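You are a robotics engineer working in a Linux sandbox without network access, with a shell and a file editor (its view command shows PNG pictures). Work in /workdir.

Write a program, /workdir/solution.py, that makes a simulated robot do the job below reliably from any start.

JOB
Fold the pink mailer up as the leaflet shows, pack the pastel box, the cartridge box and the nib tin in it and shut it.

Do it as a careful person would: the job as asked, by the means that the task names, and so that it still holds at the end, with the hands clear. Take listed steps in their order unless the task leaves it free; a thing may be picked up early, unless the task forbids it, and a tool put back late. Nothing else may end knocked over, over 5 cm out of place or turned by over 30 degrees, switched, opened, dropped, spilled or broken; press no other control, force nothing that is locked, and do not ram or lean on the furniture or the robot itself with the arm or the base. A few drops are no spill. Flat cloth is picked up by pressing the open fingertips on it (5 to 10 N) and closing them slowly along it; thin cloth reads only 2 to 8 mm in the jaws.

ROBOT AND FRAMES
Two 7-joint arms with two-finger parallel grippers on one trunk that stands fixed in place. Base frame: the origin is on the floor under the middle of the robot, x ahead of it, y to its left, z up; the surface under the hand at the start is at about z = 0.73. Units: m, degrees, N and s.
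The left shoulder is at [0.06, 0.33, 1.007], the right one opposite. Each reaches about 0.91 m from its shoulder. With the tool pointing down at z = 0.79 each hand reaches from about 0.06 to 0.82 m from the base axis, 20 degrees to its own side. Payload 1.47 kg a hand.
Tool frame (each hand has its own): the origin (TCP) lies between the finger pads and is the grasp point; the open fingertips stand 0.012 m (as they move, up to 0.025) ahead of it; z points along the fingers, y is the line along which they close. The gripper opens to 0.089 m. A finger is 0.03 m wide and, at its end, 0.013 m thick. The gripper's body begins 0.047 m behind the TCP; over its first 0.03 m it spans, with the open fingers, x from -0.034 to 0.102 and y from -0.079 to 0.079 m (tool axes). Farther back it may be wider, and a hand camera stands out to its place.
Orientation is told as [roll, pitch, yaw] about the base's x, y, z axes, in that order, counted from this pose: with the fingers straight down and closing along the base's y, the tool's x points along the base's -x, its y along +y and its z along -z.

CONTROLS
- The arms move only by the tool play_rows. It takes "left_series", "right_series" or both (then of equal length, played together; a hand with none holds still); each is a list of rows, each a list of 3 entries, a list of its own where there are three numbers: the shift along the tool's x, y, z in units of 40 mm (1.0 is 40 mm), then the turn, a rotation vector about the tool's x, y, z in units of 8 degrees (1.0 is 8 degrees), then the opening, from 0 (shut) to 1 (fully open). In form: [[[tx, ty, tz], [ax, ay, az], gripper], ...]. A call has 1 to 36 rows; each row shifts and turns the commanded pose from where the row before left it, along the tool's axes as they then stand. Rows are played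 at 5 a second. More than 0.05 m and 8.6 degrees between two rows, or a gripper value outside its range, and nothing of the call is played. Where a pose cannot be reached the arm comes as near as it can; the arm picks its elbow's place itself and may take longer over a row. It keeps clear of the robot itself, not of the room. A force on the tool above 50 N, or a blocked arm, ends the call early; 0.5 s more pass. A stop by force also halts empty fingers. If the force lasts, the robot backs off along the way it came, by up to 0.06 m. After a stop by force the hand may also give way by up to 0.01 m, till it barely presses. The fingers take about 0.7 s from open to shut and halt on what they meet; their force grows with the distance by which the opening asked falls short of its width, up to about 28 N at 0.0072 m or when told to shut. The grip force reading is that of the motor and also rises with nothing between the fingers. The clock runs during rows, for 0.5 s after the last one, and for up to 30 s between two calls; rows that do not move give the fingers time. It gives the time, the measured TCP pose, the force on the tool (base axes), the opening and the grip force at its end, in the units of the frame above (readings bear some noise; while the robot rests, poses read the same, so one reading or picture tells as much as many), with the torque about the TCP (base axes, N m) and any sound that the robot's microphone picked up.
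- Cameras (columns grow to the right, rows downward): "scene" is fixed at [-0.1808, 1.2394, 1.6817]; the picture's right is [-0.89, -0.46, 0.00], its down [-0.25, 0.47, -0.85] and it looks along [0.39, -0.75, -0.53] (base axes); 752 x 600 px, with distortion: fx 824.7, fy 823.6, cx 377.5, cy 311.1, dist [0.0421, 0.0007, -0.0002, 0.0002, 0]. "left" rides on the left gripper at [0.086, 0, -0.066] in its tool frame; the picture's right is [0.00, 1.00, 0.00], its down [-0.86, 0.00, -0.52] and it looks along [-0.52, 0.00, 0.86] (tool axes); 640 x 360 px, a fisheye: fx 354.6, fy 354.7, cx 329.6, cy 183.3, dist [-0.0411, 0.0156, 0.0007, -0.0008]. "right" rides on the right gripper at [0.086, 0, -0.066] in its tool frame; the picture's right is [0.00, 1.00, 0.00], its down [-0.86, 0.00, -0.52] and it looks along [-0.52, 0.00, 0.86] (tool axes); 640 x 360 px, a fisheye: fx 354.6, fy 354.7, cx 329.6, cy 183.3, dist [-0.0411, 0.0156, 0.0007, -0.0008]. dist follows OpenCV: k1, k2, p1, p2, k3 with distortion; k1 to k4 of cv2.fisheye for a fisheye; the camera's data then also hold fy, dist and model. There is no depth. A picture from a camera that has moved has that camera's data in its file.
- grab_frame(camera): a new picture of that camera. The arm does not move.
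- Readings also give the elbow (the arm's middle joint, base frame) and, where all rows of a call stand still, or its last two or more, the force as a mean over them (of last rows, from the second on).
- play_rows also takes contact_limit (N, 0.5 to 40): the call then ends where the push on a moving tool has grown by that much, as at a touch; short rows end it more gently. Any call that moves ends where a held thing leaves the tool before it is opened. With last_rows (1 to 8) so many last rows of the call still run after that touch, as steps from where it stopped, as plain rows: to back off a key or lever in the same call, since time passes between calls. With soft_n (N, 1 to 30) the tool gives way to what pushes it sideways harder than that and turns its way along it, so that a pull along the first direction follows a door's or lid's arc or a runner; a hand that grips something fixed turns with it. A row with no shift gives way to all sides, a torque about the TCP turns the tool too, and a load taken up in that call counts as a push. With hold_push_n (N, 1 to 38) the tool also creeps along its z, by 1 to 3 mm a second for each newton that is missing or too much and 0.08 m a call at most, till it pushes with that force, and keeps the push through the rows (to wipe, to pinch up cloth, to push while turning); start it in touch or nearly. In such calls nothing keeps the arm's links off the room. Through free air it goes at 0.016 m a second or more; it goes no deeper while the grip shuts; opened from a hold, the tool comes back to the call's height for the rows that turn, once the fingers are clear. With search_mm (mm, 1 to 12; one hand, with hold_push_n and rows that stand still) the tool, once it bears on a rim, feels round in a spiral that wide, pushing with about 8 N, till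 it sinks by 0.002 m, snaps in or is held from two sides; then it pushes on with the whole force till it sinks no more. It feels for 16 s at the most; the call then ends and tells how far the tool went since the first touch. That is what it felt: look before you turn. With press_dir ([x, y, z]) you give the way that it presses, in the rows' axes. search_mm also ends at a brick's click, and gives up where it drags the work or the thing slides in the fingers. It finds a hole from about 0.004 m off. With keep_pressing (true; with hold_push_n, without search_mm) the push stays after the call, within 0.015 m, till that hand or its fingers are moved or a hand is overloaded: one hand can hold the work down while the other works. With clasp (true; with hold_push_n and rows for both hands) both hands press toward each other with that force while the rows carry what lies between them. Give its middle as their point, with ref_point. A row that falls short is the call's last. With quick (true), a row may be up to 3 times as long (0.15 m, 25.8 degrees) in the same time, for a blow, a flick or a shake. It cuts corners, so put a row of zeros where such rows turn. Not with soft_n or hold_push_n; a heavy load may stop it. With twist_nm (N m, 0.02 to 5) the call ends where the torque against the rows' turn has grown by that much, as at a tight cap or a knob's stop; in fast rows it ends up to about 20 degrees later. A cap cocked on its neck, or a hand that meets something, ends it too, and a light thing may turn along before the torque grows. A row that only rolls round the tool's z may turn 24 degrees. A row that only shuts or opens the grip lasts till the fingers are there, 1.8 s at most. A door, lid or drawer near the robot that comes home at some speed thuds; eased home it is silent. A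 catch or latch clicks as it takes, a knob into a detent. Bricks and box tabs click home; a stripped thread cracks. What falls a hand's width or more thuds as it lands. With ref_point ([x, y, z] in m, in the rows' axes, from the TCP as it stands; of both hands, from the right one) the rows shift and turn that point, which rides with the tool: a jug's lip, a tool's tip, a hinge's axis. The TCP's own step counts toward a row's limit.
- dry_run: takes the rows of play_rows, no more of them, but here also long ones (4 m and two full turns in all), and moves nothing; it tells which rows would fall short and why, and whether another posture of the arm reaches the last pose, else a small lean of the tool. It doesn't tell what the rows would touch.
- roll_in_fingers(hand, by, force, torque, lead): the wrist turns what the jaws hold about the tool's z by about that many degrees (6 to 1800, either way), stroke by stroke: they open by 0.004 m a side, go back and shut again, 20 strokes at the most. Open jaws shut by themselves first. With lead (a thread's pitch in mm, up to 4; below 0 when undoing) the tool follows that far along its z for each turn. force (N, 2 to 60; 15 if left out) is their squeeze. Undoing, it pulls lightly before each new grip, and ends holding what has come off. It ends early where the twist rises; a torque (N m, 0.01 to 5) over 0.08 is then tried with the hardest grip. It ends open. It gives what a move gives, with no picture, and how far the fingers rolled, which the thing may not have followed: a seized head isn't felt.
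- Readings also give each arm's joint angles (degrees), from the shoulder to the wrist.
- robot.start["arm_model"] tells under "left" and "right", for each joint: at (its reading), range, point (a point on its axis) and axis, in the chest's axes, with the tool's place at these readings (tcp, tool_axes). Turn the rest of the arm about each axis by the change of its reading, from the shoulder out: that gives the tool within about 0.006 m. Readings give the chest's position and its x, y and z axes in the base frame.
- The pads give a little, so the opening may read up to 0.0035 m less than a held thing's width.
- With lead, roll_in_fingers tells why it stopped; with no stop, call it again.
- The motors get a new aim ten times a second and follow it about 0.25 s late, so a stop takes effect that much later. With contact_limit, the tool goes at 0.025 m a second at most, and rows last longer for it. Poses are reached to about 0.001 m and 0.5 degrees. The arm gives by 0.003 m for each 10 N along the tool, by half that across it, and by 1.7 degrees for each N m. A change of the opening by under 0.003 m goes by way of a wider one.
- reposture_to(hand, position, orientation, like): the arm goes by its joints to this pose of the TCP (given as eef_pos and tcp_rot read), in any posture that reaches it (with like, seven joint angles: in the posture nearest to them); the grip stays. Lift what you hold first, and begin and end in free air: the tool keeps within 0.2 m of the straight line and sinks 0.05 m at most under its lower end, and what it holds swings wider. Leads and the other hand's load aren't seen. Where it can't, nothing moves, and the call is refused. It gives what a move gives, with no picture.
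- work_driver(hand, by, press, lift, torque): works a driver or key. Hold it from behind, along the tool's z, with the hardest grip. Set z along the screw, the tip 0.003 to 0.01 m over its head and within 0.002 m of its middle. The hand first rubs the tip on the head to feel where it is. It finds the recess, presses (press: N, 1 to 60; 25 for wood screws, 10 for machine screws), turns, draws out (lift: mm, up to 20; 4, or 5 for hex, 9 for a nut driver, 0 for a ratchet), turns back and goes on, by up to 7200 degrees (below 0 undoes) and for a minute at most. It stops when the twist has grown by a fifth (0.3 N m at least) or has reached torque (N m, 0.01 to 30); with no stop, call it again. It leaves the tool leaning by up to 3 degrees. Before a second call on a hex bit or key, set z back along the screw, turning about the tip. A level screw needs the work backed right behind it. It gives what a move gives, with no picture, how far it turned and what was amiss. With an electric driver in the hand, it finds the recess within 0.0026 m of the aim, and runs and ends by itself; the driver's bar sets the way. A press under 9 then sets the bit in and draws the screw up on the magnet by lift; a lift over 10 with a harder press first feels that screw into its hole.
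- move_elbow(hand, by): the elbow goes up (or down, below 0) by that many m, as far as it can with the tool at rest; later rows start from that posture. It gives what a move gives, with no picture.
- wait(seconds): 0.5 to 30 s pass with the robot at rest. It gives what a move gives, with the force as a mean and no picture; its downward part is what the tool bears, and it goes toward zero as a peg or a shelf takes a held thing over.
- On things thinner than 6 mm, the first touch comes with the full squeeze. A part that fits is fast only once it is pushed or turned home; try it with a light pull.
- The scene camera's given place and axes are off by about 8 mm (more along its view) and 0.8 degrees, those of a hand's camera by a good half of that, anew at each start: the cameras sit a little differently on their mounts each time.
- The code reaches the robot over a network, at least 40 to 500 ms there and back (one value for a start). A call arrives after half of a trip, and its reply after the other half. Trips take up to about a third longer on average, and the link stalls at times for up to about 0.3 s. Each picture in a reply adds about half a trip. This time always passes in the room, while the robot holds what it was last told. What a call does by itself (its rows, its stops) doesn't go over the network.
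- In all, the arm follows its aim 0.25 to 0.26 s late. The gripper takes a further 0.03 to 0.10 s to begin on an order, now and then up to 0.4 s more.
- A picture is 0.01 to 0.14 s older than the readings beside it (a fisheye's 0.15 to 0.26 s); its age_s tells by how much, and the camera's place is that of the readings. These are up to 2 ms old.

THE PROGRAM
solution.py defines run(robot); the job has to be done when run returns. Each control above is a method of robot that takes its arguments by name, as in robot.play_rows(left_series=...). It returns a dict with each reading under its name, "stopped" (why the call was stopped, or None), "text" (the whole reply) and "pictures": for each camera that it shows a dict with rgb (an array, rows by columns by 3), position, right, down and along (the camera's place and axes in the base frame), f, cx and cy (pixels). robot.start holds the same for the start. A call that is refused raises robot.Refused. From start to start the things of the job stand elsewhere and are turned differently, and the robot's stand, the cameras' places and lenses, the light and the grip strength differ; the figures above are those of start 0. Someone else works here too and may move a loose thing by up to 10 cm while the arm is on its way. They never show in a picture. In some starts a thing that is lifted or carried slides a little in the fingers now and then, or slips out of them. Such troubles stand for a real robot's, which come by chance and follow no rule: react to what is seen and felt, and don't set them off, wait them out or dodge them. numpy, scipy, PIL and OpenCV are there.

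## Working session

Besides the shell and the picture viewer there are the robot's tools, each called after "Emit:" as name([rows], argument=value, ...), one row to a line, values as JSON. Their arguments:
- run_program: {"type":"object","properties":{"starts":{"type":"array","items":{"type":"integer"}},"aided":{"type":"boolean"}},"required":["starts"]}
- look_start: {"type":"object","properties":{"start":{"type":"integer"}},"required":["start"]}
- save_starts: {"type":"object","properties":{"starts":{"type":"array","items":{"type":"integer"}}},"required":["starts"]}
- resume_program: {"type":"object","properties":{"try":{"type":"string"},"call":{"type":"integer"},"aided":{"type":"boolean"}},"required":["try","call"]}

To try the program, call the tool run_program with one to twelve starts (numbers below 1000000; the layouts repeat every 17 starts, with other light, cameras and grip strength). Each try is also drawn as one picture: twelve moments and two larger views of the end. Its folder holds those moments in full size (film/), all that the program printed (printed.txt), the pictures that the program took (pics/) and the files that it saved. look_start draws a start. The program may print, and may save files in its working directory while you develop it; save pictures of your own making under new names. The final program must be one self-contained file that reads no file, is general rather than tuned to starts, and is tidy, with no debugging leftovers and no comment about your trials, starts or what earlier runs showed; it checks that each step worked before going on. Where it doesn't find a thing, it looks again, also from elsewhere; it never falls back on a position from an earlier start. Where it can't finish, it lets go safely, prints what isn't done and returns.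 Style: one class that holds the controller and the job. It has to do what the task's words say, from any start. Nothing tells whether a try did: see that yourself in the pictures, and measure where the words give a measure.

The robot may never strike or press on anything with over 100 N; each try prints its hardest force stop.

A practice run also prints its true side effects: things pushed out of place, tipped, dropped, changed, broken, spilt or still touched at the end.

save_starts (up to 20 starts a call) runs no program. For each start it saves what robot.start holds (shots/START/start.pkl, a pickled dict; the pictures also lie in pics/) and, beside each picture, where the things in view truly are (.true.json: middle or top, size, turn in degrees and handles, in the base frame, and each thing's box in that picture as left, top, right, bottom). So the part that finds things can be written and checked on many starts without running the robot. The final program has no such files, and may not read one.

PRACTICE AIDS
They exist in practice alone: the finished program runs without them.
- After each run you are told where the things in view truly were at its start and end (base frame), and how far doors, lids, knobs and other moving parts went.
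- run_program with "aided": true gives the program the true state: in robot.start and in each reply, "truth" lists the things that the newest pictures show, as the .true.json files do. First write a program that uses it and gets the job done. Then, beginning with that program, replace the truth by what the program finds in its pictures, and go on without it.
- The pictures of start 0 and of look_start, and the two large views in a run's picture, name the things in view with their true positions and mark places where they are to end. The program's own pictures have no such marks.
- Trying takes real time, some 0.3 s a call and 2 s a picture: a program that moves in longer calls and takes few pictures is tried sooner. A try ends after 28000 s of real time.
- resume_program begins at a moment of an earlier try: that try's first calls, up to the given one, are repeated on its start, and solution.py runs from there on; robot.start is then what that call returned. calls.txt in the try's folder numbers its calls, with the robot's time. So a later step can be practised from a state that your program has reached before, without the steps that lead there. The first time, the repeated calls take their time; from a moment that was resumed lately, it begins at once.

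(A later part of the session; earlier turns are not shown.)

```bash
cd /workdir; sed -n 480,960p job.py
```

```text
        wood = lit & (abs(tint[..., 0] - 0.03) < 0.14) & (abs(tint[..., 1]) < 0.18)
        camera = Frame(1000 * vec(*shot['position']), np.c_[shot['right'], shot['down'], shot['along']])
        return Picture(hand, [shot[key] for key in ('f', 'fy', 'cx', 'cy', 'dist')], camera, tint,
                       pink.astype(np.int8) - wood, rgb[..., 2] - rgb[..., 1] * np.exp(self.wood[hand][1]))

    def from_above(self, picture, image, height=0):
        """An image of the picture's size, laid out on the map of the table."""
        spots = np.dstack([MAP.real, MAP.imag, np.full(MAP_SHAPE, self.table.origin[2] + height)])
        return sample(image, project(picture, self.mount[picture.hand], spots))

    def agreement(self, pictures, box, folds):
        """How many more pink pixels than wood pixels the mailer would cover."""
        frames = panel_frames(box, folds)
        return sum(int(p.kind[silhouette(p, mark_pixels(p, self.mount[p.hand], frames)[0]) > 0].sum()) for p in pictures)

    def search(self, pictures, guesses):
        """The mailer's rough place: the best that a climb from any of the guesses (x, y, yaw) leads to."""
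        def climb(guess, rounds):
            return minimize(lambda place: -self.agreement(pictures, inner(self.table, *place), self.folds), guess,
                            method='Nelder-Mead', options={'maxfev': rounds, 'xatol': 1, 'fatol': 50, 'initial_simplex':
                                                           guess + np.r_[np.zeros((1, 3)), np.diag([30, 30, 12])]})
        best = min((climb(vec(*guess), 45) for guess in guesses), key=lambda result: result.fun)
        return inner(self.table, *climb(best.x, 120).x)

    def fit(self, sittings, slack=None, calibrate=False):
        """Fits the mailer's edges to pictures; gives the share of found edges that agree, and its place's doubt in mm.

        Each sitting is a rough place and the pictures taken of it there; the last one tells where it is now.
        slack holds how many degrees each crease may be off. With calibrate, the cameras' mounts are fitted too.
        """
        slack = slack or {}
        places = [(*box.origin[:2], azimuth(box.axes[:, 0])) for box, _ in sittings]
        state = np.r_[self.mount['left'], self.mount['right'], [self.folds.get(name, 0) for name in slack], np.ravel(places)]
        expected = np.r_[np.zeros(12), state[12:]]
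        spread = np.r_[([4] * 3 + [0.45] * 3) * 2, list(slack.values()), [15, 15, 6] * len(places)]
        free = np.arange(0 if calibrate else 12, len(state))

        def views(state):
            folds = {**self.folds, **dict(zip(slack, state[12:]))}
            for place, (_, pictures) in zip(state[12 + len(slack):].reshape(-1, 3), sittings):
                frames = panel_frames(inner(self.table, *place), folds)
                yield from ((p, state[:12].reshape(2, 6)[HANDS.index(p.hand)], frames) for p in pictures)

        def misses(state):
            return np.concatenate([((mark_pixels(*view)[0][marks] - pixels) * normals).sum(1)
                                   for view, (marks, normals, pixels) in zip(views(state), matches)])
        for reach in (18, 14, 10, 7, 5, 4, 4):
            matches = [match_edges(*view, reach) for view in views(state)]
            miss = misses(state)
            slopes = np.stack([misses(state + 0.1 * (np.arange(len(state)) == k)) - miss for k in free], 1) / 0.1
            step = np.zeros(len(free))
            for _ in range(4):
                weight = 1 / (1 + ((miss + slopes @ step) * 5 / reach) ** 2)
                doubt = np.linalg.inv((slopes.T * weight) @ slopes + np.diag(spread[free] ** -2.))
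                step = -doubt @ ((slopes.T * weight) @ miss + ((state - expected) / spread ** 2)[free])
            state[free] += step
        self.mount = dict(zip(HANDS, state[:12].reshape(2, 6)))
        self.folds.update(zip(slack, state[12:]))
        self.box = inner(self.table, *state[-3:])
        self.debug = state, matches, misses(state), np.sqrt(np.diag(doubt))
        matches = [match_edges(*view, 14) for view in views(state)]
        miss = misses(state)
        return (abs(miss) < 2).sum() / (len(miss) + 1), np.sqrt(np.diag(doubt)[-3:] @ (1, 1, 2))

    def find_thing(self, pictures, name, likeness=0.75, rise=0):
        """A thing's frame on the table, from the coloured patch that is most like its silhouette; None if none is."""
        size = vec(*THINGS[name])
        corners = np.array([(x, y, z) for x, y in base_of(name) for z in (rise, rise + size[2])])
        best = likeness, None
        for picture, glare in product(pictures, (False, True)):
            labels = cv2.connectedComponents(coloured(picture, name, glare))[1]
            spread = self.from_above(picture, labels, size[2])
            for label in np.flatnonzero(abs(np.bincount(spread.ravel()) * CELL ** 2 / size[0] / size[1] - 1.35) < 0.7):
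                hull = cv2.convexHull(np.argwhere(labels == label)[:, ::-1].astype(np.float32))
                middle = MAP[spread == label].mean()

                def unlikeness(place):
                    frame = inner(self.table, *place)
                    pixels = project(picture, self.mount[picture.hand], frame.origin + corners @ frame.axes.T)
                    outline = cv2.convexHull(pixels.astype(np.float32))
                    shared = cv2.intersectConvexConvex(hull, outline)[0]
                    return -shared / (cv2.contourArea(hull) + cv2.contourArea(outline) - shared)
                guess = min((vec(middle.real, middle.imag, yaw) for yaw in range(0, 180, 10)), key=unlikeness)
                result = minimize(unlikeness, guess, method='Nelder-Mead', options={
                    'xatol': 0.1, 'initial_simplex': guess + np.r_[np.zeros((1, 3)), np.diag([4, 4, 6])]})
                if -result.fun > best[0]:
                    best = -result.fun, inner(self.table, *result.x)
        self.debug = best[0]
        return best[1]

    def snap(self, hand, pose, height):
        """Takes a picture from this pose, with the fingers open and the hand at rest."""
        self.fly(hand, pose._replace(gap=OPEN), height, rest=2)
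        return self.picture(hand)

    def circle(self, middle, height):
        """Three pairs of pictures of the table round a spot, each pair with the hands turned another way."""
        pairs = []
        for along, camera in ((-170, 180), (0, 90), (70, 0)):
            for hand in HANDS:
                spot = (np.clip(middle.real + along, 310, 570), middle.imag - 175 * SIDE[hand], height)
                self.limber(hand, 40)
                self.fly(hand, stance(self.table, spot, -SIDE[hand] * camera, gap=OPEN), height, rest=2)
            pairs.append([self.picture(hand) for hand in HANDS])
        return pairs

    def find_blank(self, pictures):
        """The flat blank's rough place, wherever it lies."""
        labels, count = ndimage.label(sum(self.from_above(p, p.kind) for p in pictures) > 0)
        require(count, 'the mailer is not to be seen')
        middle = MAP[labels == 1 + np.bincount(labels.ravel())[1:].argmax()].mean()
        origins = {yaw: middle - BALANCE * flat(heading(yaw)) for yaw in range(0, 360, 45)}
        return self.search(pictures, [(origin.real, origin.imag, yaw) for yaw, origin in origins.items()])

    def calibrate(self, middle, height):
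        """Finds the flat blank, and by it how the cameras truly sit on the hands; gives the pictures."""
        for _ in range(3):
            pairs = self.circle(middle, height)
            guess = self.find_blank(pairs[0] + pairs[1])
            sittings = [(self.search(pair, [(*guess.origin[:2], azimuth(guess.axes[:, 0]))]), pair) for pair in pairs]
            share, doubt = self.fit(sittings, calibrate=True)
            if share > 0.8 and doubt < 2:
                return sum(pairs, [])
            self.mount = {hand: np.zeros(6) for hand in HANDS}
            middle, height = (middle + flat(guess.origin)) / 2, 300
        raise RuntimeError('the flat mailer was not found')

    def bare_table(self, pictures, height):
        """The cells of the map where most pictures show wood or the blank at this height."""
        blank, votes = footprint(self.box, OUTLINE, 40), 0
        for picture in pictures:
            dark = ndimage.label(picture.tint[..., 2] < -0.8)[0]
            fingers = ndimage.binary_dilation(np.isin(dark, dark[-1][dark[-1] > 0]), iterations=4)
            kind = self.from_above(picture, picture.kind, height)
            votes += self.from_above(picture, ~fingers, height) * np.where((kind < 0) | (kind > 0) & blank, 1, -1)
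        return votes > 0

    def survey(self):
        """Finds the blank and the things, the table's front edge and all that stands in the way on it."""
        pictures = self.calibrate(500 - 65j, 300)
        for name in THINGS:
            self.things[name] = self.find_thing(pictures, name) or self.seek(name)
        table = ndimage.binary_opening(self.bare_table(pictures, 0), np.ones((4, 4)))
        self.edge = np.median(MAP.real[table.argmax(0), 0][abs(MAP.imag[0] + 65) < 300]) - CELL / 2
        free = self.bare_table(pictures, 8) | (MAP.real < self.edge + 24) | footprint(self.box, OUTLINE)
        for name, frame in self.things.items():
            free |= footprint(frame, base_of(name), 16)
        self.blocked = ndimage.binary_opening(~free, np.ones((3, 3)))

    def seek(self, name, near=None):
        """Looks for a thing near where it was, and then all over the table."""
        spots = [] if near is None else [('left', near)]
        spots += [(hand, complex(x, -y * SIDE[hand])) for hand in HANDS for y in (100, 340) for x in (400, 620)]
        for hand, spot in spots:
            if hand in self.busy:
                continue
            frame = self.find_thing([self.overlook(hand, spot)], name)
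            if frame:
                return frame
        raise RuntimeError(f'the {name} was not found')

    def overlook(self, hand, spot, height=280):
        """A picture of the table round a spot, from high on the hand's own side."""
        reach = spot - 90j * SIDE[hand] - flat(SHOULDER[hand])
        spot = flat(SHOULDER[hand]) + reach * np.clip(abs(reach), 300, 590) / abs(reach)
        self.make_way(OTHER[hand])
        self.limber(hand)
        return self.snap(hand, stance(self.table, (spot.real, spot.imag, height), -90 * SIDE[hand]), height)

    def locate(self, hand, creases=(), y=-70):
        """Looks at the mailer from beside it: measures these creases and corrects its place."""
        self.limber(hand, 55)
        for lift in (0, 60, 110):
            pose = stance(self.half(hand), (140 + lift / 3, y, 185 + lift), y / 2)
            pictures = [self.snap(hand, pose, 110)]
            guess, known = self.box, dict(self.folds)
            for name in creases:
                self.folds[name] = max(self.folds[name] + np.arange(-120, 16, 5), key=lambda angle: self.agreement(
                    pictures, guess, {**self.folds, name: max(angle, -20)}) - 4 * abs(angle - self.folds[name]))
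            if lift:
                guess = self.search(pictures, [(*guess.origin[:2], azimuth(guess.axes[:, 0]))])
            share, doubt = self.fit([(guess, pictures)], {name: 8 for name in self.folds})
            if share > 0.7 and doubt < 2.5:
                self.folds = {**known, **{name: self.folds[name] for name in creases}}
                return
            self.box, self.folds = guess, known
        raise RuntimeError('the mailer was lost from sight')

    # Carrying the things

    def grip_pose(self, frame, size, grip, gap, rise=0, step=25):
        """The jaws across a thing's upper part; grip is their place along it and their lean along and across it."""
        along, lean, roll = grip
        height = max(size[2] - 8, 3 + 15 * sin(abs(lean)) + (size[1] / 2 + 20) * sin(abs(roll)))
        return stance(frame, (along, 0, height + rise), 0, (lean, roll), gap, step=step)

    def strain(self, hand, pose):
        """By how much a pose at the table overtaxes the arm or crowds the room, roughly in mm."""
        wrist = flat(tip(pose) - 295 * pose.R[:, 2] - SHOULDER[hand])
        twist = wrap(azimuth(pose.R[:, 0]) - np.angle(wrist, True))
        lens = flat(pose.p + pose.R @ (100, 0, -70))
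        crowded = 40 - self.clearance(np.array(lens)) if lens.real > pose.p[0] + 30 else 0
        return sum(max(0, excess) for excess in (abs(wrist) - 685, 270 - abs(wrist), 2 * (abs(twist) - 150), crowded))

    def reckon_room(self, without=None):
        blocked = self.blocked.copy()
        for name, frame in self.things.items():
            if name != without:
                blocked |= footprint(frame, base_of(name))
        self.room = distances(blocked)

    def parking(self, name, hand):
        """How well each cell of the map suits for a thing to wait in while the mailer is folded: 0 at best."""
        self.reckon_room(name)
        margins = [self.clearance(MAP + 30) - 46, self.clearance(MAP - 30) - 46, self.room - 60, MAP.real - self.edge - 80,
                   distances(footprint(self.box, OUTLINE)) - 70, sample_map(distances(self.blocked), MAP - 100j) - 30]
        for arm in {'left', hand}:
            reach = abs(MAP - 40j - flat(SHOULDER[arm]))
            margins += [685 - reach, reach - 320]
        apart = np.minimum(abs(MAP - self.site), abs(MAP - self.bench)) - 295
        return np.minimum(0, np.min(margins, 0)) + np.minimum(0, apart) * (1 if hand == 'left' else 0.02)

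    def packing_grip(self, name):
        """The thing's frame, turned the better way for the grip by which it is packed, that grip and its strain."""
        size = THINGS[name]
        grip = size[0] / 2 - 20, 12, 0
        return min(((frame, grip, self.strain('left', self.grip_pose(frame, size, grip, OPEN)))
                    for frame in (inner(self.things[name], 0, 0, flip) for flip in (0, 180))), key=lambda option: option[2])

    def plan_parking(self, name):
        """The hand, the frames from and to, and the grip that move a thing out of the way with the least strain."""
        size, options = THINGS[name], []
        for hand in HANDS:
            merit = self.parking(name, hand) - 0.01 * abs(MAP - flat(self.things[name].origin))
            spot = MAP.ravel()[merit.argmax()]
            for flip, yaw, lean, roll in product((0, 180), (-90, 90), (0, 12, -12, 22, -22, 30, -30), (0, 8, -8)):
                ends = inner(self.things[name], 0, 0, flip), inner(self.table, spot.real, spot.imag, yaw)
                cost = sum(self.strain(hand, self.grip_pose(end, size, (0, lean, roll), OPEN)) for end in ends)
                options.append((cost + 0.3 * abs(lean) + 2 * abs(roll) + 50 * (hand == 'right'), hand, *ends, (0, lean, roll)))
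        return min(options, key=lambda option: option[0])[1:]

    def pick(self, hand, name, frame, grip, height):
        """Looks at a thing from close above and grips it; tells whether it is in the fingers."""
        size = THINGS[name]
        above = self.grip_pose(frame, size, (grip[0], 0, 0), OPEN, 105)
        if self.strain(hand, above) > 0:
            above = self.grip_pose(frame, size, grip, OPEN, 105)
        seen = self.find_thing([self.snap(hand, above, height)], name)
        self.things[name] = seen or self.seek(name, flat(frame.origin))
        twist = wrap(2 * (azimuth(self.things[name].axes[:, 0]) - azimuth(frame.axes[:, 0]))) / 2
        if not seen or np.linalg.norm(seen.origin - frame.origin) > 20 or abs(twist) > 15:
            return False
        frame = Frame(seen.origin, frame.axes @ turn(UP, twist))
        self.move(hand, self.grip_pose(frame, size, grip, size[1] + 22, 60), self.grip_pose(frame, size, grip, size[1] + 22, 20))
        if not self.move(hand, self.grip_pose(frame, size, grip, size[1] + 22, step=5), contact_limit=8):
            self.move(hand, *(self.grip_pose(frame, size, grip, size[1] + slack) for slack in (8, -12)), rest=3)
            self.load[hand] = size[1]
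            self.move(hand, shifted(self.aim[hand], 8 * UP, 8), shifted(self.aim[hand], 40 * UP, 16))
            if hand in self.load:
                return True
        self.move(hand, shifted(self.aim[hand]._replace(gap=size[1] + 22), 60 * UP, 15))
        return False

    def set_down(self, hand, frame, size, grip, rise):
        """Lowers the held thing to this height, or till it touches, and opens the fingers."""
        offset = self.trim(hand, self.grip_pose(frame, size, grip, size[1] - 12, 22))
        self.move(hand, shifted(self.grip_pose(frame, size, grip, size[1] - 12, rise), offset, 4), contact_limit=6)
        self.load.pop(hand, None)
        loose = self.aim[hand]._replace(gap=size[1] + 7)
        self.move(hand, loose, loose, loose, shifted(loose, 16 * UP, 8))

    def clear_site(self):
        """Moves each thing that lies in the way, or lies badly for packing, to where it can wait."""
        for _ in range(12):
            astray = [name for name, frame in self.things.items()
                      if name not in self.parked and (sample_map(self.parking(name, 'left'), flat(frame.origin)) < -8
                                                      or self.packing_grip(name)[2] > 10)]
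            if not astray:
                return
            self.park(max(astray, key=lambda name: self.things[name].origin[0]))
        raise RuntimeError('the things could not be cleared out of the way')

    def park(self, name):
        hand, start, goal, grip = self.plan_parking(name)
        size = THINGS[name]
        self.make_way(OTHER[hand])
        if self.pick(hand, name, start, grip, 120):
            if not self.fly(hand, self.grip_pose(goal, size, grip, size[1] - 12, 22), 90):
                self.set_down(hand, goal, size, grip, 0.5 + abs(grip[2]) / 3)
            seen = self.find_thing([self.snap(hand, self.grip_pose(goal, size, (0, 0, 0), OPEN, 110), 100)], name)
            self.things[name] = seen or self.seek(name, (flat(start.origin) + flat(goal.origin)) / 2)
            if hand == 'left' and np.linalg.norm(self.things[name].origin - goal.origin) < 15:
                self.parked.add(name)

    def stow(self, name, grip, x, rise):
        """Carries the held thing in under the tuck, and sets it down where the jaws have room."""
        size = THINGS[name]

        def place(x, y):
            return Frame(point(self.box, x, y, CARD), self.box.axes @ turn(UP, -90))

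        def held(x, y, rise):
            return self.grip_pose(place(x, y), size, grip, size[1] - 12, rise, 20)
        entry, depth = size[0] / 2 - 48, min(3, size[0] / 2 - 32)
        if not (self.fly('left', held(-235, -30, 75), 90) or
                self.move('left', held(-140, -44, 75), held(x, -44, 75), held(x, entry, 70), held(x, entry, 32), held(x, depth, 22))):
            self.set_down('left', place(x, depth), size, grip, rise)
        self.leave_box()

    def leave_box(self):
        x, y, z = (tip(self.aim['left']) - self.box.origin) @ self.box.axes
        if abs(x) < 160 and abs(y) < 100:
            self.move('left', *(stance(self.box, spot, -90, (0, -12), self.aim['left'].gap)
                                for spot in ((x, min(y, -25), max(z, 45)), (x, -35, max(z, 80)), (x, -80, 110))))

    def packed_at(self, name):
        """Looks down into the mailer; gives a thing's corners in the mailer's frame, or None if it is not in there."""
        self.steady_box()
        for x, likeness in ((0, 0.78), (-45, 0.6)):
            frame = self.find_thing([self.snap('left', stance(self.box, (x, 10, 205), -90), 205)], name, likeness, CARD)
            if frame:
                corners = np.array([point(frame, x, y, 0) - self.box.origin for x, y in base_of(name)]) @ self.box.axes
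                return corners if all(abs(corners.mean(0)[:2]) < (66, 36)) else None
        return None

    def shove(self, name, y, start, goal):
        """Slides a thing's inner side from start to goal with the shut fingers, turned so that their taper meets it squarely."""
        offset, outward = np.zeros(3), np.sign(goal - start)

        def finger(x, back, depth, step=4):
            spot = (x - outward * back, np.clip(y - 18, -24, -16), CARD + THINGS[name][2] - depth)
            return shifted(stance(self.box, spot, -90 - 6 * outward, (0, -12), 0, (0, -15)), offset, step)
        self.fly('left', stance(self.box, (min(start, 0), -80, 110), -90, (0, -12)), 205)
        self.move('left', shifted(finger(start, 12, -60), -10 * self.box.axes[:, 1]), finger(start, 12, -15, 15))
        offset = self.trim('left', finger(start, 12, -4))
        self.move('left', finger(start, 12, 4.5), finger(start, 6, 5), finger(start, 8, 8), finger(goal, 13, 8), rest=1)
        self.move('left', finger(goal, 17, 8), finger(goal, 17, -8, 8))
        self.leave_box()

    # Placing the blank

    def leaflet_foot(self):
        """A frame on the foot of what stands behind the blank, x pointing into it, and the blank's outline in that frame."""
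        rim = flat(self.box.origin) + flat(self.box.axes[:, 0]) * along_outline(OUTLINE, 4)
        corner = rim[rim.real.argmax()]
        behind = self.blocked & (MAP.real > corner.real - 70) | (MAP.real > corner.real + 100)
        border = MAP[behind.argmax(0), range(MAP_SHAPE[1])][abs(MAP.imag[0] - corner.imag) < 140]
        clear, yaw = max((np.percentile(((border - corner) / flat(heading(yaw))).real, 20), yaw) for yaw in range(-9, 10))
        foot = corner + clear * flat(heading(yaw))
        return inner(self.table, foot.real, foot.imag, yaw), (rim - foot) / flat(heading(yaw))

    def free_blank(self, foot, rim):
        """Squeezes the blank's corner out from under the leaflet, between two fingers that slide along its foot."""
        near, deepest = rim.imag[rim.real > -28], rim.imag[rim.real > rim.real.max() - 16]
        starts = {'left': near.max() + 28, 'right': near.min() - 28}
        ends = {hand: (deepest.min() + deepest.max()) / 2 - 38 * SIDE[hand] for hand in HANDS}

        def finger(hand, y):
            reach = flat(SHOULDER[hand] - point(foot, 0, y, 0))
            way = 180 + SIDE[hand] * max(18, SIDE[hand] * np.angle(-reach, True))
            lean = np.interp(abs(reach), (840, 950), (32, 56))
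            x = np.interp(lean, (32, 56), (-18, -7)) - max(0, 10 - abs(y - starts[hand]) / 2)
            return stance(foot, (x, y, 0), way - 180, lean * heading(way)[:2], 0, 15 * heading(way)[:2], 2)
        for hand in HANDS:
            self.make_way(hand)
        for hand in HANDS:
            pose = finger(hand, starts[hand])
            self.fly(hand, shifted(pose, vec(-20, 0, 40)), 150)
            self.move(hand, shifted(pose, 12 * UP, 12), *self.land(hand, pose, 2), rest=1)
        places = dict(starts)
        for hand in HANDS * 70:
            left = {each: SIDE[each] * (ends[each] - places[each]) for each in HANDS}
            if max(left.values()) < 1:
                break
            felt = self.force(hand) @ foot.axes
            drag = -SIDE[hand] * felt[1]
            advance = min(left[hand], np.clip((30 - drag) / 3, -2, 4) * left[hand] / max(left.values()))
            places[hand] += SIDE[hand] * advance
            pose = finger(hand, places[hand])
            sink = (pose.p - self.aim[hand].p)[2] + np.clip((12 + 0.5 * drag - felt[2]) / 3, -3, 3)
            if self.move(hand, shifted(pose, (0.3 * heading(azimuth(SHOULDER[hand] - pose.p)) - UP) * sink, 2), rest=2):
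                places[hand] = ((tip(self.aim[hand]) - tip(pose)) @ foot.axes)[1] + places[hand]
        for hand in HANDS:
            pose = self.measured(hand)._replace(gap=0)
            self.move(hand, shifted(pose, vec(0, -8 * SIDE[hand], 4), 4), shifted(pose, vec(-40, -40 * SIDE[hand], 90)))

    def choose_site(self):
        """The front wall is to overhang the table's edge; the side flaps need finger room there and farther in."""
        self.room = distances(self.blocked)
        near, far = self.edge + 80, max(480, self.edge + 80)
        rim = -1j * along_outline(OUTLINE, 16)
        swept = np.concatenate([near + rim] + [x + rim[rim.real < 105] for x in np.linspace(near, far, 4)])
        y = max(range(-260, 160, 4), key=lambda y: min(46, self.clearance(swept + 1j * y).min()) - 0.02 * abs(y + 25))
        self.site, self.bench = complex(near + BALANCE.imag, y), complex(far, y)

    def place_blank(self):
        """Pushes the blank to the site, with a look after each push."""
        for _ in range(24):
            self.reckon_room()
            if self.misplacement(*self.balance()) < 14:
                return
            push = self.plan_push()
            require(push, 'no push brings the blank to the front of the table')
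            self.make_way(OTHER[push[0]])
            self.push_blank(*push)
            self.track_blank()
        raise RuntimeError('the blank did not come to the front of the table')

    def track_blank(self):
        middle = self.balance()[0]
        hand = min(HANDS, key=lambda hand: abs(middle - flat(SHOULDER[hand])))
        pictures = [self.overlook(hand, middle)]
        share, doubt = self.fit([(self.search(pictures, [(*self.box.origin[:2], azimuth(self.box.axes[:, 0]))]), pictures)])
        if share < 0.8 or doubt > 2:
            self.calibrate(500 - 65j, 300)

    def clearance(self, spots):
        """How far spots of the table (complex numbers) are from things that must not be touched."""
        return sample_map(self.room, spots)

    def misplacement(self, middle, yaw):
        return np.hypot(abs(middle - self.site), 200 * np.angle(np.exp(1j * (yaw + np.pi / 2))))

    def balance(self):
        return complex(*point(self.box, 0, BALANCE.imag, 0)[:2]), np.radians(azimuth(self.box.axes[:, 0]))

    def plan_push(self):
        """The first push (hand, number, length) of a short series that brings the blank to the work site."""
        spot, inward, direction, curve = (v[None, :, None] for v in pushes())
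        lengths = vec(0, 8, 16, 28, 44, 62, 82, 104, 128, 154, 182)
        rim = along_outline(OUTLINE, 24) - BALANCE
        middle, yaw = (np.array([v]) for v in self.balance())
        first, best = None, (np.inf, None)
        for depth in range(1, 8):
            middles, yaws = pushed(middle[:, None, None], yaw[:, None, None], direction, curve, lengths)
            spin = np.exp(1j * yaws)
            finger = middles + spin * (spot - BALANCE - 14 * inward * (lengths == 0))
            room = self.clearance(middles[..., None] + spin[..., None] * rim).min(-1)
            free = (room >= np.minimum(room[..., :1], 14)) & (middles.real > self.edge + 70)
            free &= (self.clearance(finger) > 30) & (finger.real > max(self.edge, 240))
            reach = [abs(finger - complex(*SHOULDER[hand][:2])) for hand in HANDS]
            able = [np.logical_and.accumulate(free & (r > 240) & (r < 700), -1) for r in reach]
            cost = np.where((able[0] | able[1]) & (lengths > 0), self.misplacement(middles, yaws), np.inf).ravel()
            order = np.argsort(cost)[:np.isfinite(cost).sum()]
            if not len(order):
                break
            middles, yaws = middles.ravel()[order], yaws.ravel()[order]
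            grain = max(6, min(30, cost[order[0]] / 4))
            cells = np.round(np.c_[middles.real, middles.imag, 150 * yaws] / grain)
            keep = np.sort(np.unique(cells, axis=0, return_index=True)[1])[:70]
            parent, number, length = np.unravel_index(order[keep], finger.shape)
            if first is None:
                left = able[0] & (~able[1] | (reach[0] < reach[1]))
                first = np.c_[~left[parent, number, length], number, lengths[length]]
            else:
                first = first[parent]
            middle, yaw = middles[keep], yaws[keep]
            score = max(cost[order[0]], 8) + 6 * depth
            if score < best[0]:
                best = score, first[0]
            if cost[order[0]] < 12:
                break
        return None if best[1] is None else (HANDS[int(best[1][0])], int(best[1][1]), best[1][2])

    def push_blank(self, hand, number, length):
        spot, inward, direction, curve = (v[number] for v in pushes())
        middles, yaws = pushed(*self.balance(), direction, curve, np.linspace(0, length, int(length // 30) + 2))
        track = middles + np.exp(1j * yaws) * (spot - BALANCE)
        track = np.r_[track[0] - 14 * inward * np.exp(1j * yaws[0]), track]
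        half = len(track) // 2
        outward = np.angle(track[half] - complex(*SHOULDER[hand][:2]), True)

        def awkward(flip):
            camera = np.degrees(yaws) + flip
            lens = track[1:] + 100 * np.exp(1j * np.radians(camera))
            crowded = (self.clearance(lens) < 10) & (cos(camera) > 0.3) | (lens.real < 200)
            return abs(wrap(camera[half] - outward)) + 200 * crowded.any()
        cameras = np.degrees(np.r_[yaws[0], yaws]) + min((0, 180), key=awkward)
        poses = [stance(self.table, (z.real, z.imag, 0), camera) for z, camera in zip(track, cameras)]
        self.fly(hand, shifted(poses[0], 20 * UP), 100, cameras[half] - cameras[0])
        if not self.move(hand, *self.land(hand, poses[0], 3)):
```

```bash
cd /workdir; sed -n 960,1420p job.py
```

```text
        if not self.move(hand, *self.land(hand, poses[0], 3)):
            self.press(hand, -UP, 6)
            sunk = self.aim[hand].p - poses[0].p
            self.move(hand, *(shifted(pose, sunk, 6.5) for pose in poses[1:]))
        end = self.measured(hand)._replace(gap=0)
        reached = abs(track[1:] - flat(end.p)).argmin()
        spin = np.exp(1j * yaws[reached])
        away, origin = -6 * inward * spin, middles[reached] - BALANCE * spin
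        self.move(hand, shifted(end, vec(away.real, away.imag, 1), 4), shifted(end, vec(away.real, away.imag, 25)))
        self.box = inner(self.table, origin.real, origin.imag, np.angle(spin, True))

    # Folding

    def half(self, hand):
        """The mailer's frame, mirrored so that +x is this hand's side."""
        return Frame(self.box.origin, self.box.axes @ np.diag([SIDE[hand], 1, 1]))

    def meet_edge(self, hand, pose, outward, newtons, height, on_table=True):
        """Brings a finger down beside a flat flap and leans it on the flap's edge; gives the aim's offset."""
        beside = shifted(pose, 8 * outward)
        self.fly(hand, shifted(beside, 20 * UP), height)
        self.move(hand, *self.land(hand, beside, 1), rest=2)
        self.move(hand, shifted(self.aim[hand], -6 * outward, 4), shifted(self.aim[hand], -11 * outward, 2), rest=2)
        for _ in range(5):
            felt = self.force(hand)
            rise = np.clip((felt[2] - 2.5) / 6, -1, 1) * on_table
            advance = np.clip((newtons - felt @ outward) / 1.8, -3, 5)
            if abs(rise) < 0.35 and abs(advance) < 0.8:
                break
            self.move(hand, shifted(self.aim[hand], rise * UP - advance * outward, 2), rest=2)
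        return (self.aim[hand].p - pose.p) @ outward, (self.aim[hand].p - pose.p)[2]

    def pin_floor(self, hand, x=46, y=-4, lean=(15, -5), gap=4):
        self.hold(hand, stance(self.half(hand), (x, y, CARD), 0, lean, gap, (15, 0)), 110)

    def let_go(self, hand):
        """Takes a pinning finger off the card and the hand out of the way."""
        pose = self.measured(hand)._replace(gap=self.aim[hand].gap)
        self.move(hand, shifted(pose, 3 * UP, 4), shifted(pose, -100 * pose.R[:, 2]))
        self.busy.discard(hand)

    def raise_front(self, hand):
        hinge = inner(self.half(hand), 30, -49, -90)

        def pad(angle, depth, length=55):
            lean = np.interp(angle, (20, 70), (8, 3))
            x, _, z = on_flap(angle, length, depth)
            return stance(hinge, (x, 0, z), 90, (lean, 0), OPEN, (OPEN / 2, 0), 14)
        short, _ = self.meet_edge(hand, pad(0, 6), hinge.axes[:, 0], 5, 100, False)
        self.move(hand, *(pad(angle, 7, 55 + short) for angle in (3, 8, 15, 23, 32)), pad(45, 7, 55 + short / 2),
                  pad(58, 7), pad(70, 8), pad(80, 10), *(pad(angle, 11) for angle in range(90, 151, 10)),
                  shifted(pad(150, 11), hinge.axes @ vec(-2, 0, -5), 4))
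        self.dwell(30)
        self.move(hand, *(pad(angle, 11) for angle in (135, 120, 105, 90)), pad(78, 5), shifted(pad(72, 0), 30 * UP))
        self.folds.update({'front wall': 90, 'left front ear': -18, 'right front ear': -18})

    def pinch_ear(self, hand):
        """Lifts a back ear by its edge and takes it between the fingers; tells whether it is there."""
        hinge = inner(self.half(hand), 85, 71, 0)

        def pad(angle, depth, gap=56, back=0, length=45):
            return stance(hinge, on_flap(angle, length, depth), 90, (gap / 16, back), gap, (gap / 2, 0), 14)
        short, low = self.meet_edge(hand, pad(0, CARD / 2), hinge.axes[:, 0], 7, 100)
        self.move(hand, *(pad(angle, CARD / 2 - low, length=45 + short) for angle in (1, 3, 6, 10, 15, 20, 26, 32, 39, 46)),
                  pad(58, 3, length=45 + short / 2), pad(70, 4), pad(80, 12), pad(88, 22, back=15), pad(88, 26, back=30))
        grip = stance(hinge, (0, 0, 20), 90, (0, 30))
        self.move(hand, *(pad(88, 26, gap, 30) for gap in (40, 25, 12)), grip, rest=4)
        return self.measured(hand).gap > CARD / 2

    def crank_back(self, hand, *stops):
        """Turns the back wall by its pinched ear, through these angles of the wall and the ear."""
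        hinge, crease = inner(self.half(hand), 85, 71, 0), inner(self.half(hand), 85, 49, 90)
        grip = stance(hinge, (0, 0, 20), 90, (0, 30))
        wall, ear = np.array(stops).T
        marks = np.r_[0, np.cumsum(np.hypot(np.diff(wall), np.diff(ear)))]
        self.move(hand, *(swung(swung(grip, hinge, np.interp(mark, marks, ear) - 90), crease, np.interp(mark, marks, wall))
                          for mark in np.linspace(0, marks[-1], int(marks[-1] // 7) + 2)[1:]), swing=7.5, rest=1)

    def release_ear(self, hand):
        loose = self.aim[hand]._replace(gap=30)
        clear = shifted(loose, -50 * loose.R[:, 2])
        self.move(hand, loose, loose, loose, clear, shifted(clear, self.half(hand).axes @ vec(70, 0, 190), 45))
        self.home(hand, stance(self.half(hand), (250, 0, 230), 0, gap=30))

    def slide_box(self, hand, goal):
        """Drags the box by its front wall to another place."""
        def grip(frame, gap, z=22):
            return stance(frame, (30 * SIDE[hand], -49, z), 90 - 90 * SIDE[hand], gap=gap, step=14)
        self.fly(hand, shifted(grip(self.box, 50, 70), -6 * self.box.axes[:, 1]), 110)
        self.move(hand, grip(self.box, 50), grip(self.box, 20), grip(self.box, 0), rest=4)
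        self.move(hand, grip(goal, 0), rest=2)
        self.move(hand, grip(goal, 44), grip(goal, 44), grip(goal, 44), grip(goal, 44, 90))
        self.box = goal

    def fold_back_ear(self, hand):
        """Swings a back ear in till it nearly lies on its wall."""
        def finger(x, y, z=24):
            return stance(self.half(hand), (x + 14, y, z), 0, (26, -27), step=14)
        self.fly(hand, finger(150, 92), 110)
        sweep = (122, 92), (120, 60), (114, 42), (105, 31), (93, 23), (80, 18), (68, 20), (59, 26), (56, 30)
        self.move(hand, *(finger(*stop) for stop in sweep))
        self.dwell(6)
        self.move(hand, finger(59, 21, 26), finger(68, 12, 30), finger(82, 6, 36), finger(104, 6, 44), finger(140, 0, 60))
        self.folds.update({hand + ' back ear': 84, 'back wall': 78})

    def fold_front_ear(self, hand):
        """Swings a front ear in with one finger, while the other backs its wall."""
        half = self.half(hand)

        def jaws(x, inside, outside, z=22):
            return stance(half, (85 + x, -49 - (inside + outside) / 2, z), 0, gap=outside - inside, step=14)
        self.fly(hand, jaws(33, 47, 97, 50), 100)
        self.move(hand, *(jaws(*stop) for stop in ((33, 47, 97), (33, 5, 55), (31, -12, 38), (22, -24, 26), (5, -27, 23),
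                                                   (-10, -24, 10), (-20, -17, 3), (-24, -10, 1))), rest=3)
        self.move(hand, *(jaws(*stop) for stop in ((-20, -19, 1), (-8, -26, 1), (8, -28, 2), (25, -28, 6), (50, -28, 10))))
        self.folds[hand + ' front ear'] = 90

    def raise_side(self, hand):
        """Stands the inner wall up by its edge, then lifts the outer wall by the fold between the two."""
        half = self.half(hand)
        top, foot, inward = inner(half, 146.5, -5, 0), inner(half, 88, -5, 0), -half.axes[:, 0]
        arc = (1, 3, 6, 10, 15, 20, 26, 32, 39, 46)

        def finger(hinge, spot, lean=0, step=12):
            return stance(hinge, spot, 0, (lean, 0), 0, (-15, 0), step)
        short, low = self.meet_edge(hand, finger(top, on_flap(0, 59, CARD / 2)), -inward, 9, 110)
        self.move(hand, *(finger(top, on_flap(angle, 59 + short, CARD / 2 - low)) for angle in arc),
                  *(finger(top, on_flap(*stop)) for stop in ((58, 56, 4), (70, 57, 14), (80, 57, 30))),
                  finger(foot, (68, 0, 8)), finger(foot, (68, 0, low + 1), step=2.5), finger(foot, (59, 0, low + 1), step=3), rest=1)
        self.press(hand, inward, 10, 0.45, 6)
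        reach = (foot.origin - tip(self.aim[hand])) @ inward - 15
        self.move(hand, *(finger(foot, on_flap(angle, reach, CARD / 2 - low)) for angle in arc),
                  *(finger(foot, on_flap(*stop)) for stop in ((56, 55, 4), (66, 56, 7), (76, 56, 10), (84, 56, 12))), rest=1)
        self.move(hand, finger(half, (165, -5, 42), step=20), finger(half, (215, -15, 110), step=40))
        self.folds.update({hand + ' outer wall': 40, hand + ' wall top': 12, hand + ' inner wall': 68})

    def square_back(self, hand):
        """Pushes the back wall inward, by the lid's top, till its ears stand on the floor."""
        def behind(y, z):
            return stance(self.half(hand), (0, y, z), 0, part=(0, -12), step=14)
        self.fly(hand, behind(112, 215), 215)
        self.move(hand, behind(112, 180), behind(26, 180), rest=8)
        self.move(hand, behind(80, 180), behind(80, 215))
        self.fly(hand, stance(self.half(hand), (170, -20, 215), 0), 215)
        self.folds.update({'back wall': 88, 'lid': 1})

    def unclamp(self, hand):
        pose = self.measured(hand)._replace(gap=24)
        self.move(hand, pose._replace(gap=0, step=4), pose, pose, pose, shifted(pose, 70 * UP),
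                  shifted(pose, self.half(hand).axes @ vec(110, 0, 100), 40))
        self.busy.discard(hand)

    def jaws(self, hand, x, y, z, gap, lean=0, step=10):
        """The slanted jaws over a side wall, told by the inner fingertip."""
        half = self.half(hand)
        pose = stance(half, (x, y, z), 90, (0, -np.interp(lean, (0, 20), (42, 36))), gap, (-gap / 2, 0))
        return swung(pose, Frame(point(half, x, y, z), half.axes), -lean, step)

    def astride(self, hand, z, gap, step=10):
        return self.jaws(hand, 85.5 - gap / 2, 28, z, gap, step=step)

    def roll_side(self, hand):
        """Sweeps the inner wall over with one finger, while the other comes down behind the outer wall."""
        self.fly(hand, self.jaws(hand, 180, 4, 76, 54, 32), 110)
        sweep = ((140, 4, 76, 54, 32), (112, 4, 84, 54, 32), (68, 4, 86, 54, 32), (53, 4, 72, 50, 22), (50, 6, 56, 45, 10),
                 (51, 12, 46, 40))
        self.move(hand, *(self.jaws(hand, *stop) for stop in sweep), rest=1)

    def latch_side(self, hand):
        """Squeezes both walls upright, then presses on the fold with the palm till the tab snaps into its slot."""
        half = self.half(hand)
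        self.roll_side(hand)
        self.move(hand, *(self.jaws(hand, 91 - gap, 28, 29, gap) for gap in (29, 24, 20, 16)), self.astride(hand, 29, 11),
                  self.astride(hand, 29, 2), rest=3)
        self.move(hand, *[self.astride(hand, 29, 8.5)] * 3)
        clicks = self.clicks
        for z in (13, 10, 7, 4, 2, 0):
            self.move(hand, self.jaws(hand, 80, 28, z, 8.5, step=2.5), rest=1)
            if self.clicks > clicks or self.force(hand)[2] > 40:
                break
        self.move(hand, self.astride(hand, 22, 24), self.astride(hand, 30, 24), self.jaws(hand, 74, -10, 105, 24, step=25),
                  self.jaws(hand, 180, -20, 200, 24, step=45))
        self.home(hand, stance(half, (250, 0, 230), 0, gap=24))
        self.folds.update(zip((hand + ' outer wall', hand + ' wall top', hand + ' inner wall'),
                              (90, 83, 97) if self.clicks > clicks else (55, 37, 73)))

    def hold_side(self, hand):
        """Holds the box by a finished side wall."""
        self.busy.add(hand)
        def jaws(z, gap, step=14):
            return stance(self.half(hand), (84.5, -22, z), -90, (0, -14), gap, step=step)
        self.fly(hand, shifted(jaws(100, 34), 110 * self.half(hand).axes[:, 0]), 110)
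        self.move(hand, jaws(80, 34, 35), jaws(30, 34), jaws(30, 20), jaws(30, 0), rest=3)
        self.move(hand, jaws(28, 0, 2))
        require(abs(self.measured(hand).gap - 9.5) < 3, f'the {hand} wall is not in the fingers')

    def lid(self, hand):
        """The frame of the standing lid: z runs up from the foot of the back wall, y points out of its back."""
        half = self.half(hand)
        return Frame(point(half, 0, 49, CARD / 2), half.axes @ turn((1, 0, 0), -self.lid_lean))

    def from_side(self, hand, camera):
        """Lays the tool over, beside the lid."""
        self.home(hand, stance(self.half(hand), (240, 40, 230), camera))
        self.move(hand, stance(self.lid(hand), (170, 0, 180), camera, (78, 0), 44), swing=12, quick=True)

    def fold_tuck(self, hand):
        """Rolls the tuck flap over by its side edge: not far, since its spring is what holds the lid shut."""
        lid = self.lid(hand)
        crease = Frame(point(lid, 0, CARD / 2, 149.5), lid.axes[:, [2, 0, 1]] * (1, 1, -1))

        def jaws(x, gap, angle):
            return swung(stance(lid, (x, 0, 176.5), 0, (78, 0), gap), crease, angle)
        self.move(hand, jaws(54, 44, 0), jaws(54, 20, 0), jaws(54, 0, 0), rest=3)
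        require(self.measured(hand).gap > CARD / 2, 'the tuck flap is not in the fingers')
        self.move(hand, *(jaws(54, 0, angle) for angle in range(7, 113, 7)), swing=7.5, rest=1)
        self.move(hand, jaws(54, 0, 70), *[jaws(54, 24, 62)] * 2, jaws(135, 24, 62), swing=7.5)
        self.move(hand, *(stance(lid, (170, 0, 170), camera, (78, 0), 24, step=40) for camera in (0, 90, 180)), swing=20, quick=True)
        self.folds['tuck'] = 58

    def fold_wing(self, hand):
        """Sweeps a wing round with the front finger, then squeezes it flat against the lid."""
        lid = self.lid(hand)

        def jaws(x, y, gap=0, z=96):
            return stance(lid, (77.3 + x, y + 7 + gap / 2, z), 180, (78, 0), gap, step=10)
        sweep = ((33, -15), (29, -35), (20, -40), (10, -40), (8, -40, 20), (8, -40, 38), (-8, -40, 38), (-22, -34, 30), (-30, -26, 21),
                 (-30, -16, 10), (-30, -8.3))
        for _ in range(3):
            self.move(hand, jaws(90, 10)._replace(step=25), jaws(34, 10)._replace(step=25))
            self.move(hand, *(jaws(*stop) for stop in sweep), rest=6)
            doubled = self.measured(hand).gap > 1.7 * CARD
            self.move(hand, jaws(-28, -24, 20), jaws(-10, -36, 32), jaws(30, -36, 32), jaws(90, -36, 32, 130)._replace(step=25))
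            if doubled:
                self.folds[hand + ' wing'] = 94
                return
        raise RuntimeError(f'the {hand} wing would not fold')

    def stand_up(self, hand):
        self.move(hand, stance(self.lid(hand), (190, 0, 200), 180, (78, 0), self.aim[hand].gap))
        self.home(hand, stance(self.half(hand), (250, 0, 230), 0))

    def pin_side(self, hand):
        """Holds the box down by the top of a side wall, clear of the lid's way."""
        self.hold(hand, stance(self.half(hand), (88.5, 0, 57.5), 0, (20, 0), 56, (-9, 0)), 190, 26)

    def shut_lid(self, hand):
        """The back finger pushes the lid down; on the way the front one bends the tuck in past the front wall.

        Tells whether the lid went right down.
        """
        half = self.half(hand)

        def on_lid(angle, off=0):
            return complex(48, 56.3) + complex(52.5, -CARD / 2 - off) * np.exp(1j * np.radians(90 + angle))

        def jaws(angle, lean, gap, off=0, step=8):
            back = on_lid(angle, off)
            return stance(half, (25, back.real, back.imag), 0, (-3, -lean), gap, (0, gap / 2), step)

        def astride(angle, fold):
            span = (42 + complex(28, -CARD / 2) * np.exp(1j * np.radians(fold)) + CARD / 2 * 1j) * np.exp(1j * np.radians(angle - 90))
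            return jaws(angle, np.angle(span, True), abs(span))
        start = jaws(-6, -20, 86, 14)
        self.fly(hand, shifted(start, -60 * start.R[:, 2]), 210)
        self.move(hand, start._replace(step=20), *(jaws(angle, -20, 86) for angle in (-4, 10, 24)), jaws(38, -27, 86),
                  jaws(52, -30, 86), jaws(52, -26, 62), rest=3)
        self.move(hand, *(astride(*stop) for stop in ((52, 58), (52, 72), (52, 86), (53, 100), (55, 108))), rest=2)
        self.move(hand, astride(62, 110), astride(70, 110), rest=1)
        self.move(hand, jaws(71, 11, 50), jaws(76, 0, 58), jaws(84, -8, 62), jaws(90, -8, 62, step=4), rest=1)
        self.press(hand, -UP, 8)
        down = tip(self.measured(hand))[2] < self.table.origin[2] + 64

        def front(y, z, step):
            return stance(half, (25, y, z), 0, (-3, -14), 62, (0, -31), step)
        self.move(hand, jaws(90, -8, 62, 5, 4), front(-72, 60, 10), front(-70, 47, 6), front(-50.5, 47, 4), rest=1)
        self.move(hand, front(-62, 52, 6), front(-62, 130, 25))
        self.folds.update({'lid': 90, 'tuck': 88, 'front wall': 89, 'back wall': 90})
        return down

    # The job

    def attempt(self, hand, action, crease, least, y=-70, remedy=None):
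        """Repeats a fold till the pictures show its crease at the least angle or more."""
        for again in range(3):
            if again and remedy:
                remedy(hand)
            action(hand)
            self.locate(hand, [crease], y)
            if self.folds[crease] >= least:
                return
        raise RuntimeError(f'the {crease} would not stay folded')

    def bring_box(self, x):
        goal = inner(self.table, x, self.bench.imag, -90)
        for _ in range(3):
            if np.linalg.norm(goal.origin - self.box.origin) < 25 and abs(wrap(azimuth(self.box.axes[:, 0]) + 90)) < 5:
                return
            self.slide_box('right', goal)
            self.locate('right')
        raise RuntimeError('the mailer could not be slid to where the hands have room')

    def prepare(self):
        for tries in range(4):
            self.survey()
            foot, rim = self.leaflet_foot()
            if rim.real.max() < 8:
                break
            require(tries < 3, 'the blank is caught under the leaflet')
            self.free_blank(foot, rim)
        self.choose_site()
        self.clear_site()
        self.place_blank()
        self.calibrate(self.site, 220)
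        for hand in HANDS:
            self.limber(hand, 40)

    def fold_front(self):
        self.locate('right')
        self.pin_floor('left', 59, 25, (24, 5), 12)
        self.locate('right')
        self.attempt('right', self.raise_front, 'front wall', 78)
        self.let_go('left')
        self.locate('left')
        self.bring_box(min(self.bench.real, self.edge + 160))

    def fold_back(self):
        self.pin_floor('left', 59, 25, (24, 5), 12)
        for tries in range(3):
            self.locate('right')
            if self.pinch_ear('right'):
                break
            self.release_ear('right')
            require(tries < 2, 'the back wall could not be taken by its ear')
        self.let_go('left')
        self.hold('left', stance(self.half('left'), (172, 0, CARD), 0, (12, 0)), 110)
        self.crank_back('right', (0, 90), (45, 90), (70, 50), (85, 0), (100, -22), (125, -32), (157, -37))
        self.dwell(28)
        self.crank_back('right', (157, -37), (125, -30), (100, -12), (94, -5))
        self.release_ear('right')
        self.folds.update({'back wall': 88, 'lid': 0, 'right back ear': -6, 'left back ear': -18})
        self.locate('right', ['back wall'])
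        require(self.folds['back wall'] > 70, 'the back wall would not stay up')
        self.let_go('left')
        self.locate('left')
        self.bring_box(self.bench.real)

    def fold_ears(self, hand):
        self.pin_floor(OTHER[hand])
        self.locate(hand)
        self.attempt(hand, self.fold_back_ear, hand + ' back ear', 65)
        self.attempt(hand, self.fold_front_ear, hand + ' front ear', 65, 40)
        if hand == 'right':
            self.let_go('left')
            self.locate('left')

    def fold_side(self, hand):
        if hand == 'left':
            self.square_back(hand)
        else:
            self.pin_floor('left')
        self.locate(hand)
        self.attempt(hand, self.raise_side, hand + ' outer wall', 22)
        self.attempt(hand, self.latch_side, hand + ' outer wall', 78, remedy=self.square_back)
        self.let_go(OTHER[hand])
        self.locate(OTHER[hand])

    def fold_lid_flaps(self):
        for hand in HANDS:
            self.hold_side(OTHER[hand])
            self.locate(hand)
            self.from_side(hand, 0 if hand == 'left' else 180)
            if hand == 'left':
                self.fold_tuck(hand)
            self.fold_wing(hand)
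            self.unclamp(OTHER[hand])
            self.stand_up(hand)
            self.locate(hand)

    def steady_box(self):
        """Makes sure that the right hand holds the mailer down, and that its place is known."""
        if 'right' in self.busy and self.force('right')[2] < 12:
            self.let_go('right')
        if 'right' not in self.busy:
            self.locate('left')
            self.pin_side('right')
            self.locate('left')

    def pack_thing(self, name, x, rise):
        """Sets a thing into the mailer; gives its corners there."""
        for _ in range(6):
            self.steady_box()
            self.reckon_room(name)
            frame, grip, _ = self.packing_grip(name)
            if not self.pick('left', name, frame, grip, 185):
                continue
            self.stow(name, grip, x, rise)
            corners = self.packed_at(name)
            if corners is not None:
                del self.things[name]
                return corners
            self.things[name] = self.seek(name, flat(point(self.box, -200, 0, 0)))
        raise RuntimeError(f'the {name} could not be packed')

    def pack_aside(self, name, entry, goal):
        """Packs a thing and slides it outward, but not under a wing's way; gives where its inner side is then."""
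        corners, outward = self.pack_thing(name, entry, 0.5), np.sign(goal)
        for tries in range(5):
            near, far = outward * np.sort(outward * corners[:, 0])[[0, -1]]
            if abs(goal - near) < 3.5 or abs(far) > 68 or tries == 4:
                return near
            self.shove(name, corners[:, 1].mean(), near, goal)
            corners = self.packed_at(name)
            require(corners is not None, f'the {name} is no longer to be seen in the mailer')

    def pack(self):
        sides = self.pack_aside('pastel box', -14, -17.5), self.pack_aside('nib tin', 24, 30.5)
        self.pack_thing('cartridge box', np.mean(sides), 13.5)

    def shut(self):
        for _ in range(3):
            self.steady_box()
            self.locate('left')
            down = self.shut_lid('left')
            self.let_go('right')
            self.locate('right', ['lid'])
            if self.folds['lid'] > 60:
                break
        require(down and self.folds['lid'] > 80, 'the lid would not shut')

    def steps(self):
        return [('laying the blank out', self.prepare), ('the front wall', self.fold_front), ('the back wall', self.fold_back),
                ('the right ears', self.fold_ears, 'right'), ('the left ears', self.fold_ears, 'left'),
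                ('the left wall', self.fold_side, 'left'), ('the right wall', self.fold_side, 'right'),
                ('the tuck flap and wings', self.fold_lid_flaps), ('packing', self.pack), ('shutting the lid', self.shut)]

    def withdraw(self):
        """Sets down what is held, opens the fingers and draws both hands back."""
        for hand in HANDS:
            if self.load.pop(hand, None):
                self.move(hand, shifted(self.aim[hand], -140 * UP, 5), contact_limit=5)
            pose = self.measured(hand)
            pose = pose._replace(gap=min(OPEN, pose.gap + 14))
            if tip(pose)[2] < self.table.origin[2] + 200:
                self.move(hand, pose, pose, shifted(pose, -100 * pose.R[:, 2], 15))

    def work(self):
        steps = self.steps()
        for number, (_, step, *arguments) in enumerate(steps):
            try:
                step(*arguments)
            except (RuntimeError, self.robot.Refused) as trouble:
                self.withdraw()
                print(f'Stopped: {trouble}. Not done: {", ".join(step[0] for step in steps[number:])}.')
                return
        print('The mailer is folded, packed and shut.')


def run(robot):
    MailerJob(robot).work()
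```

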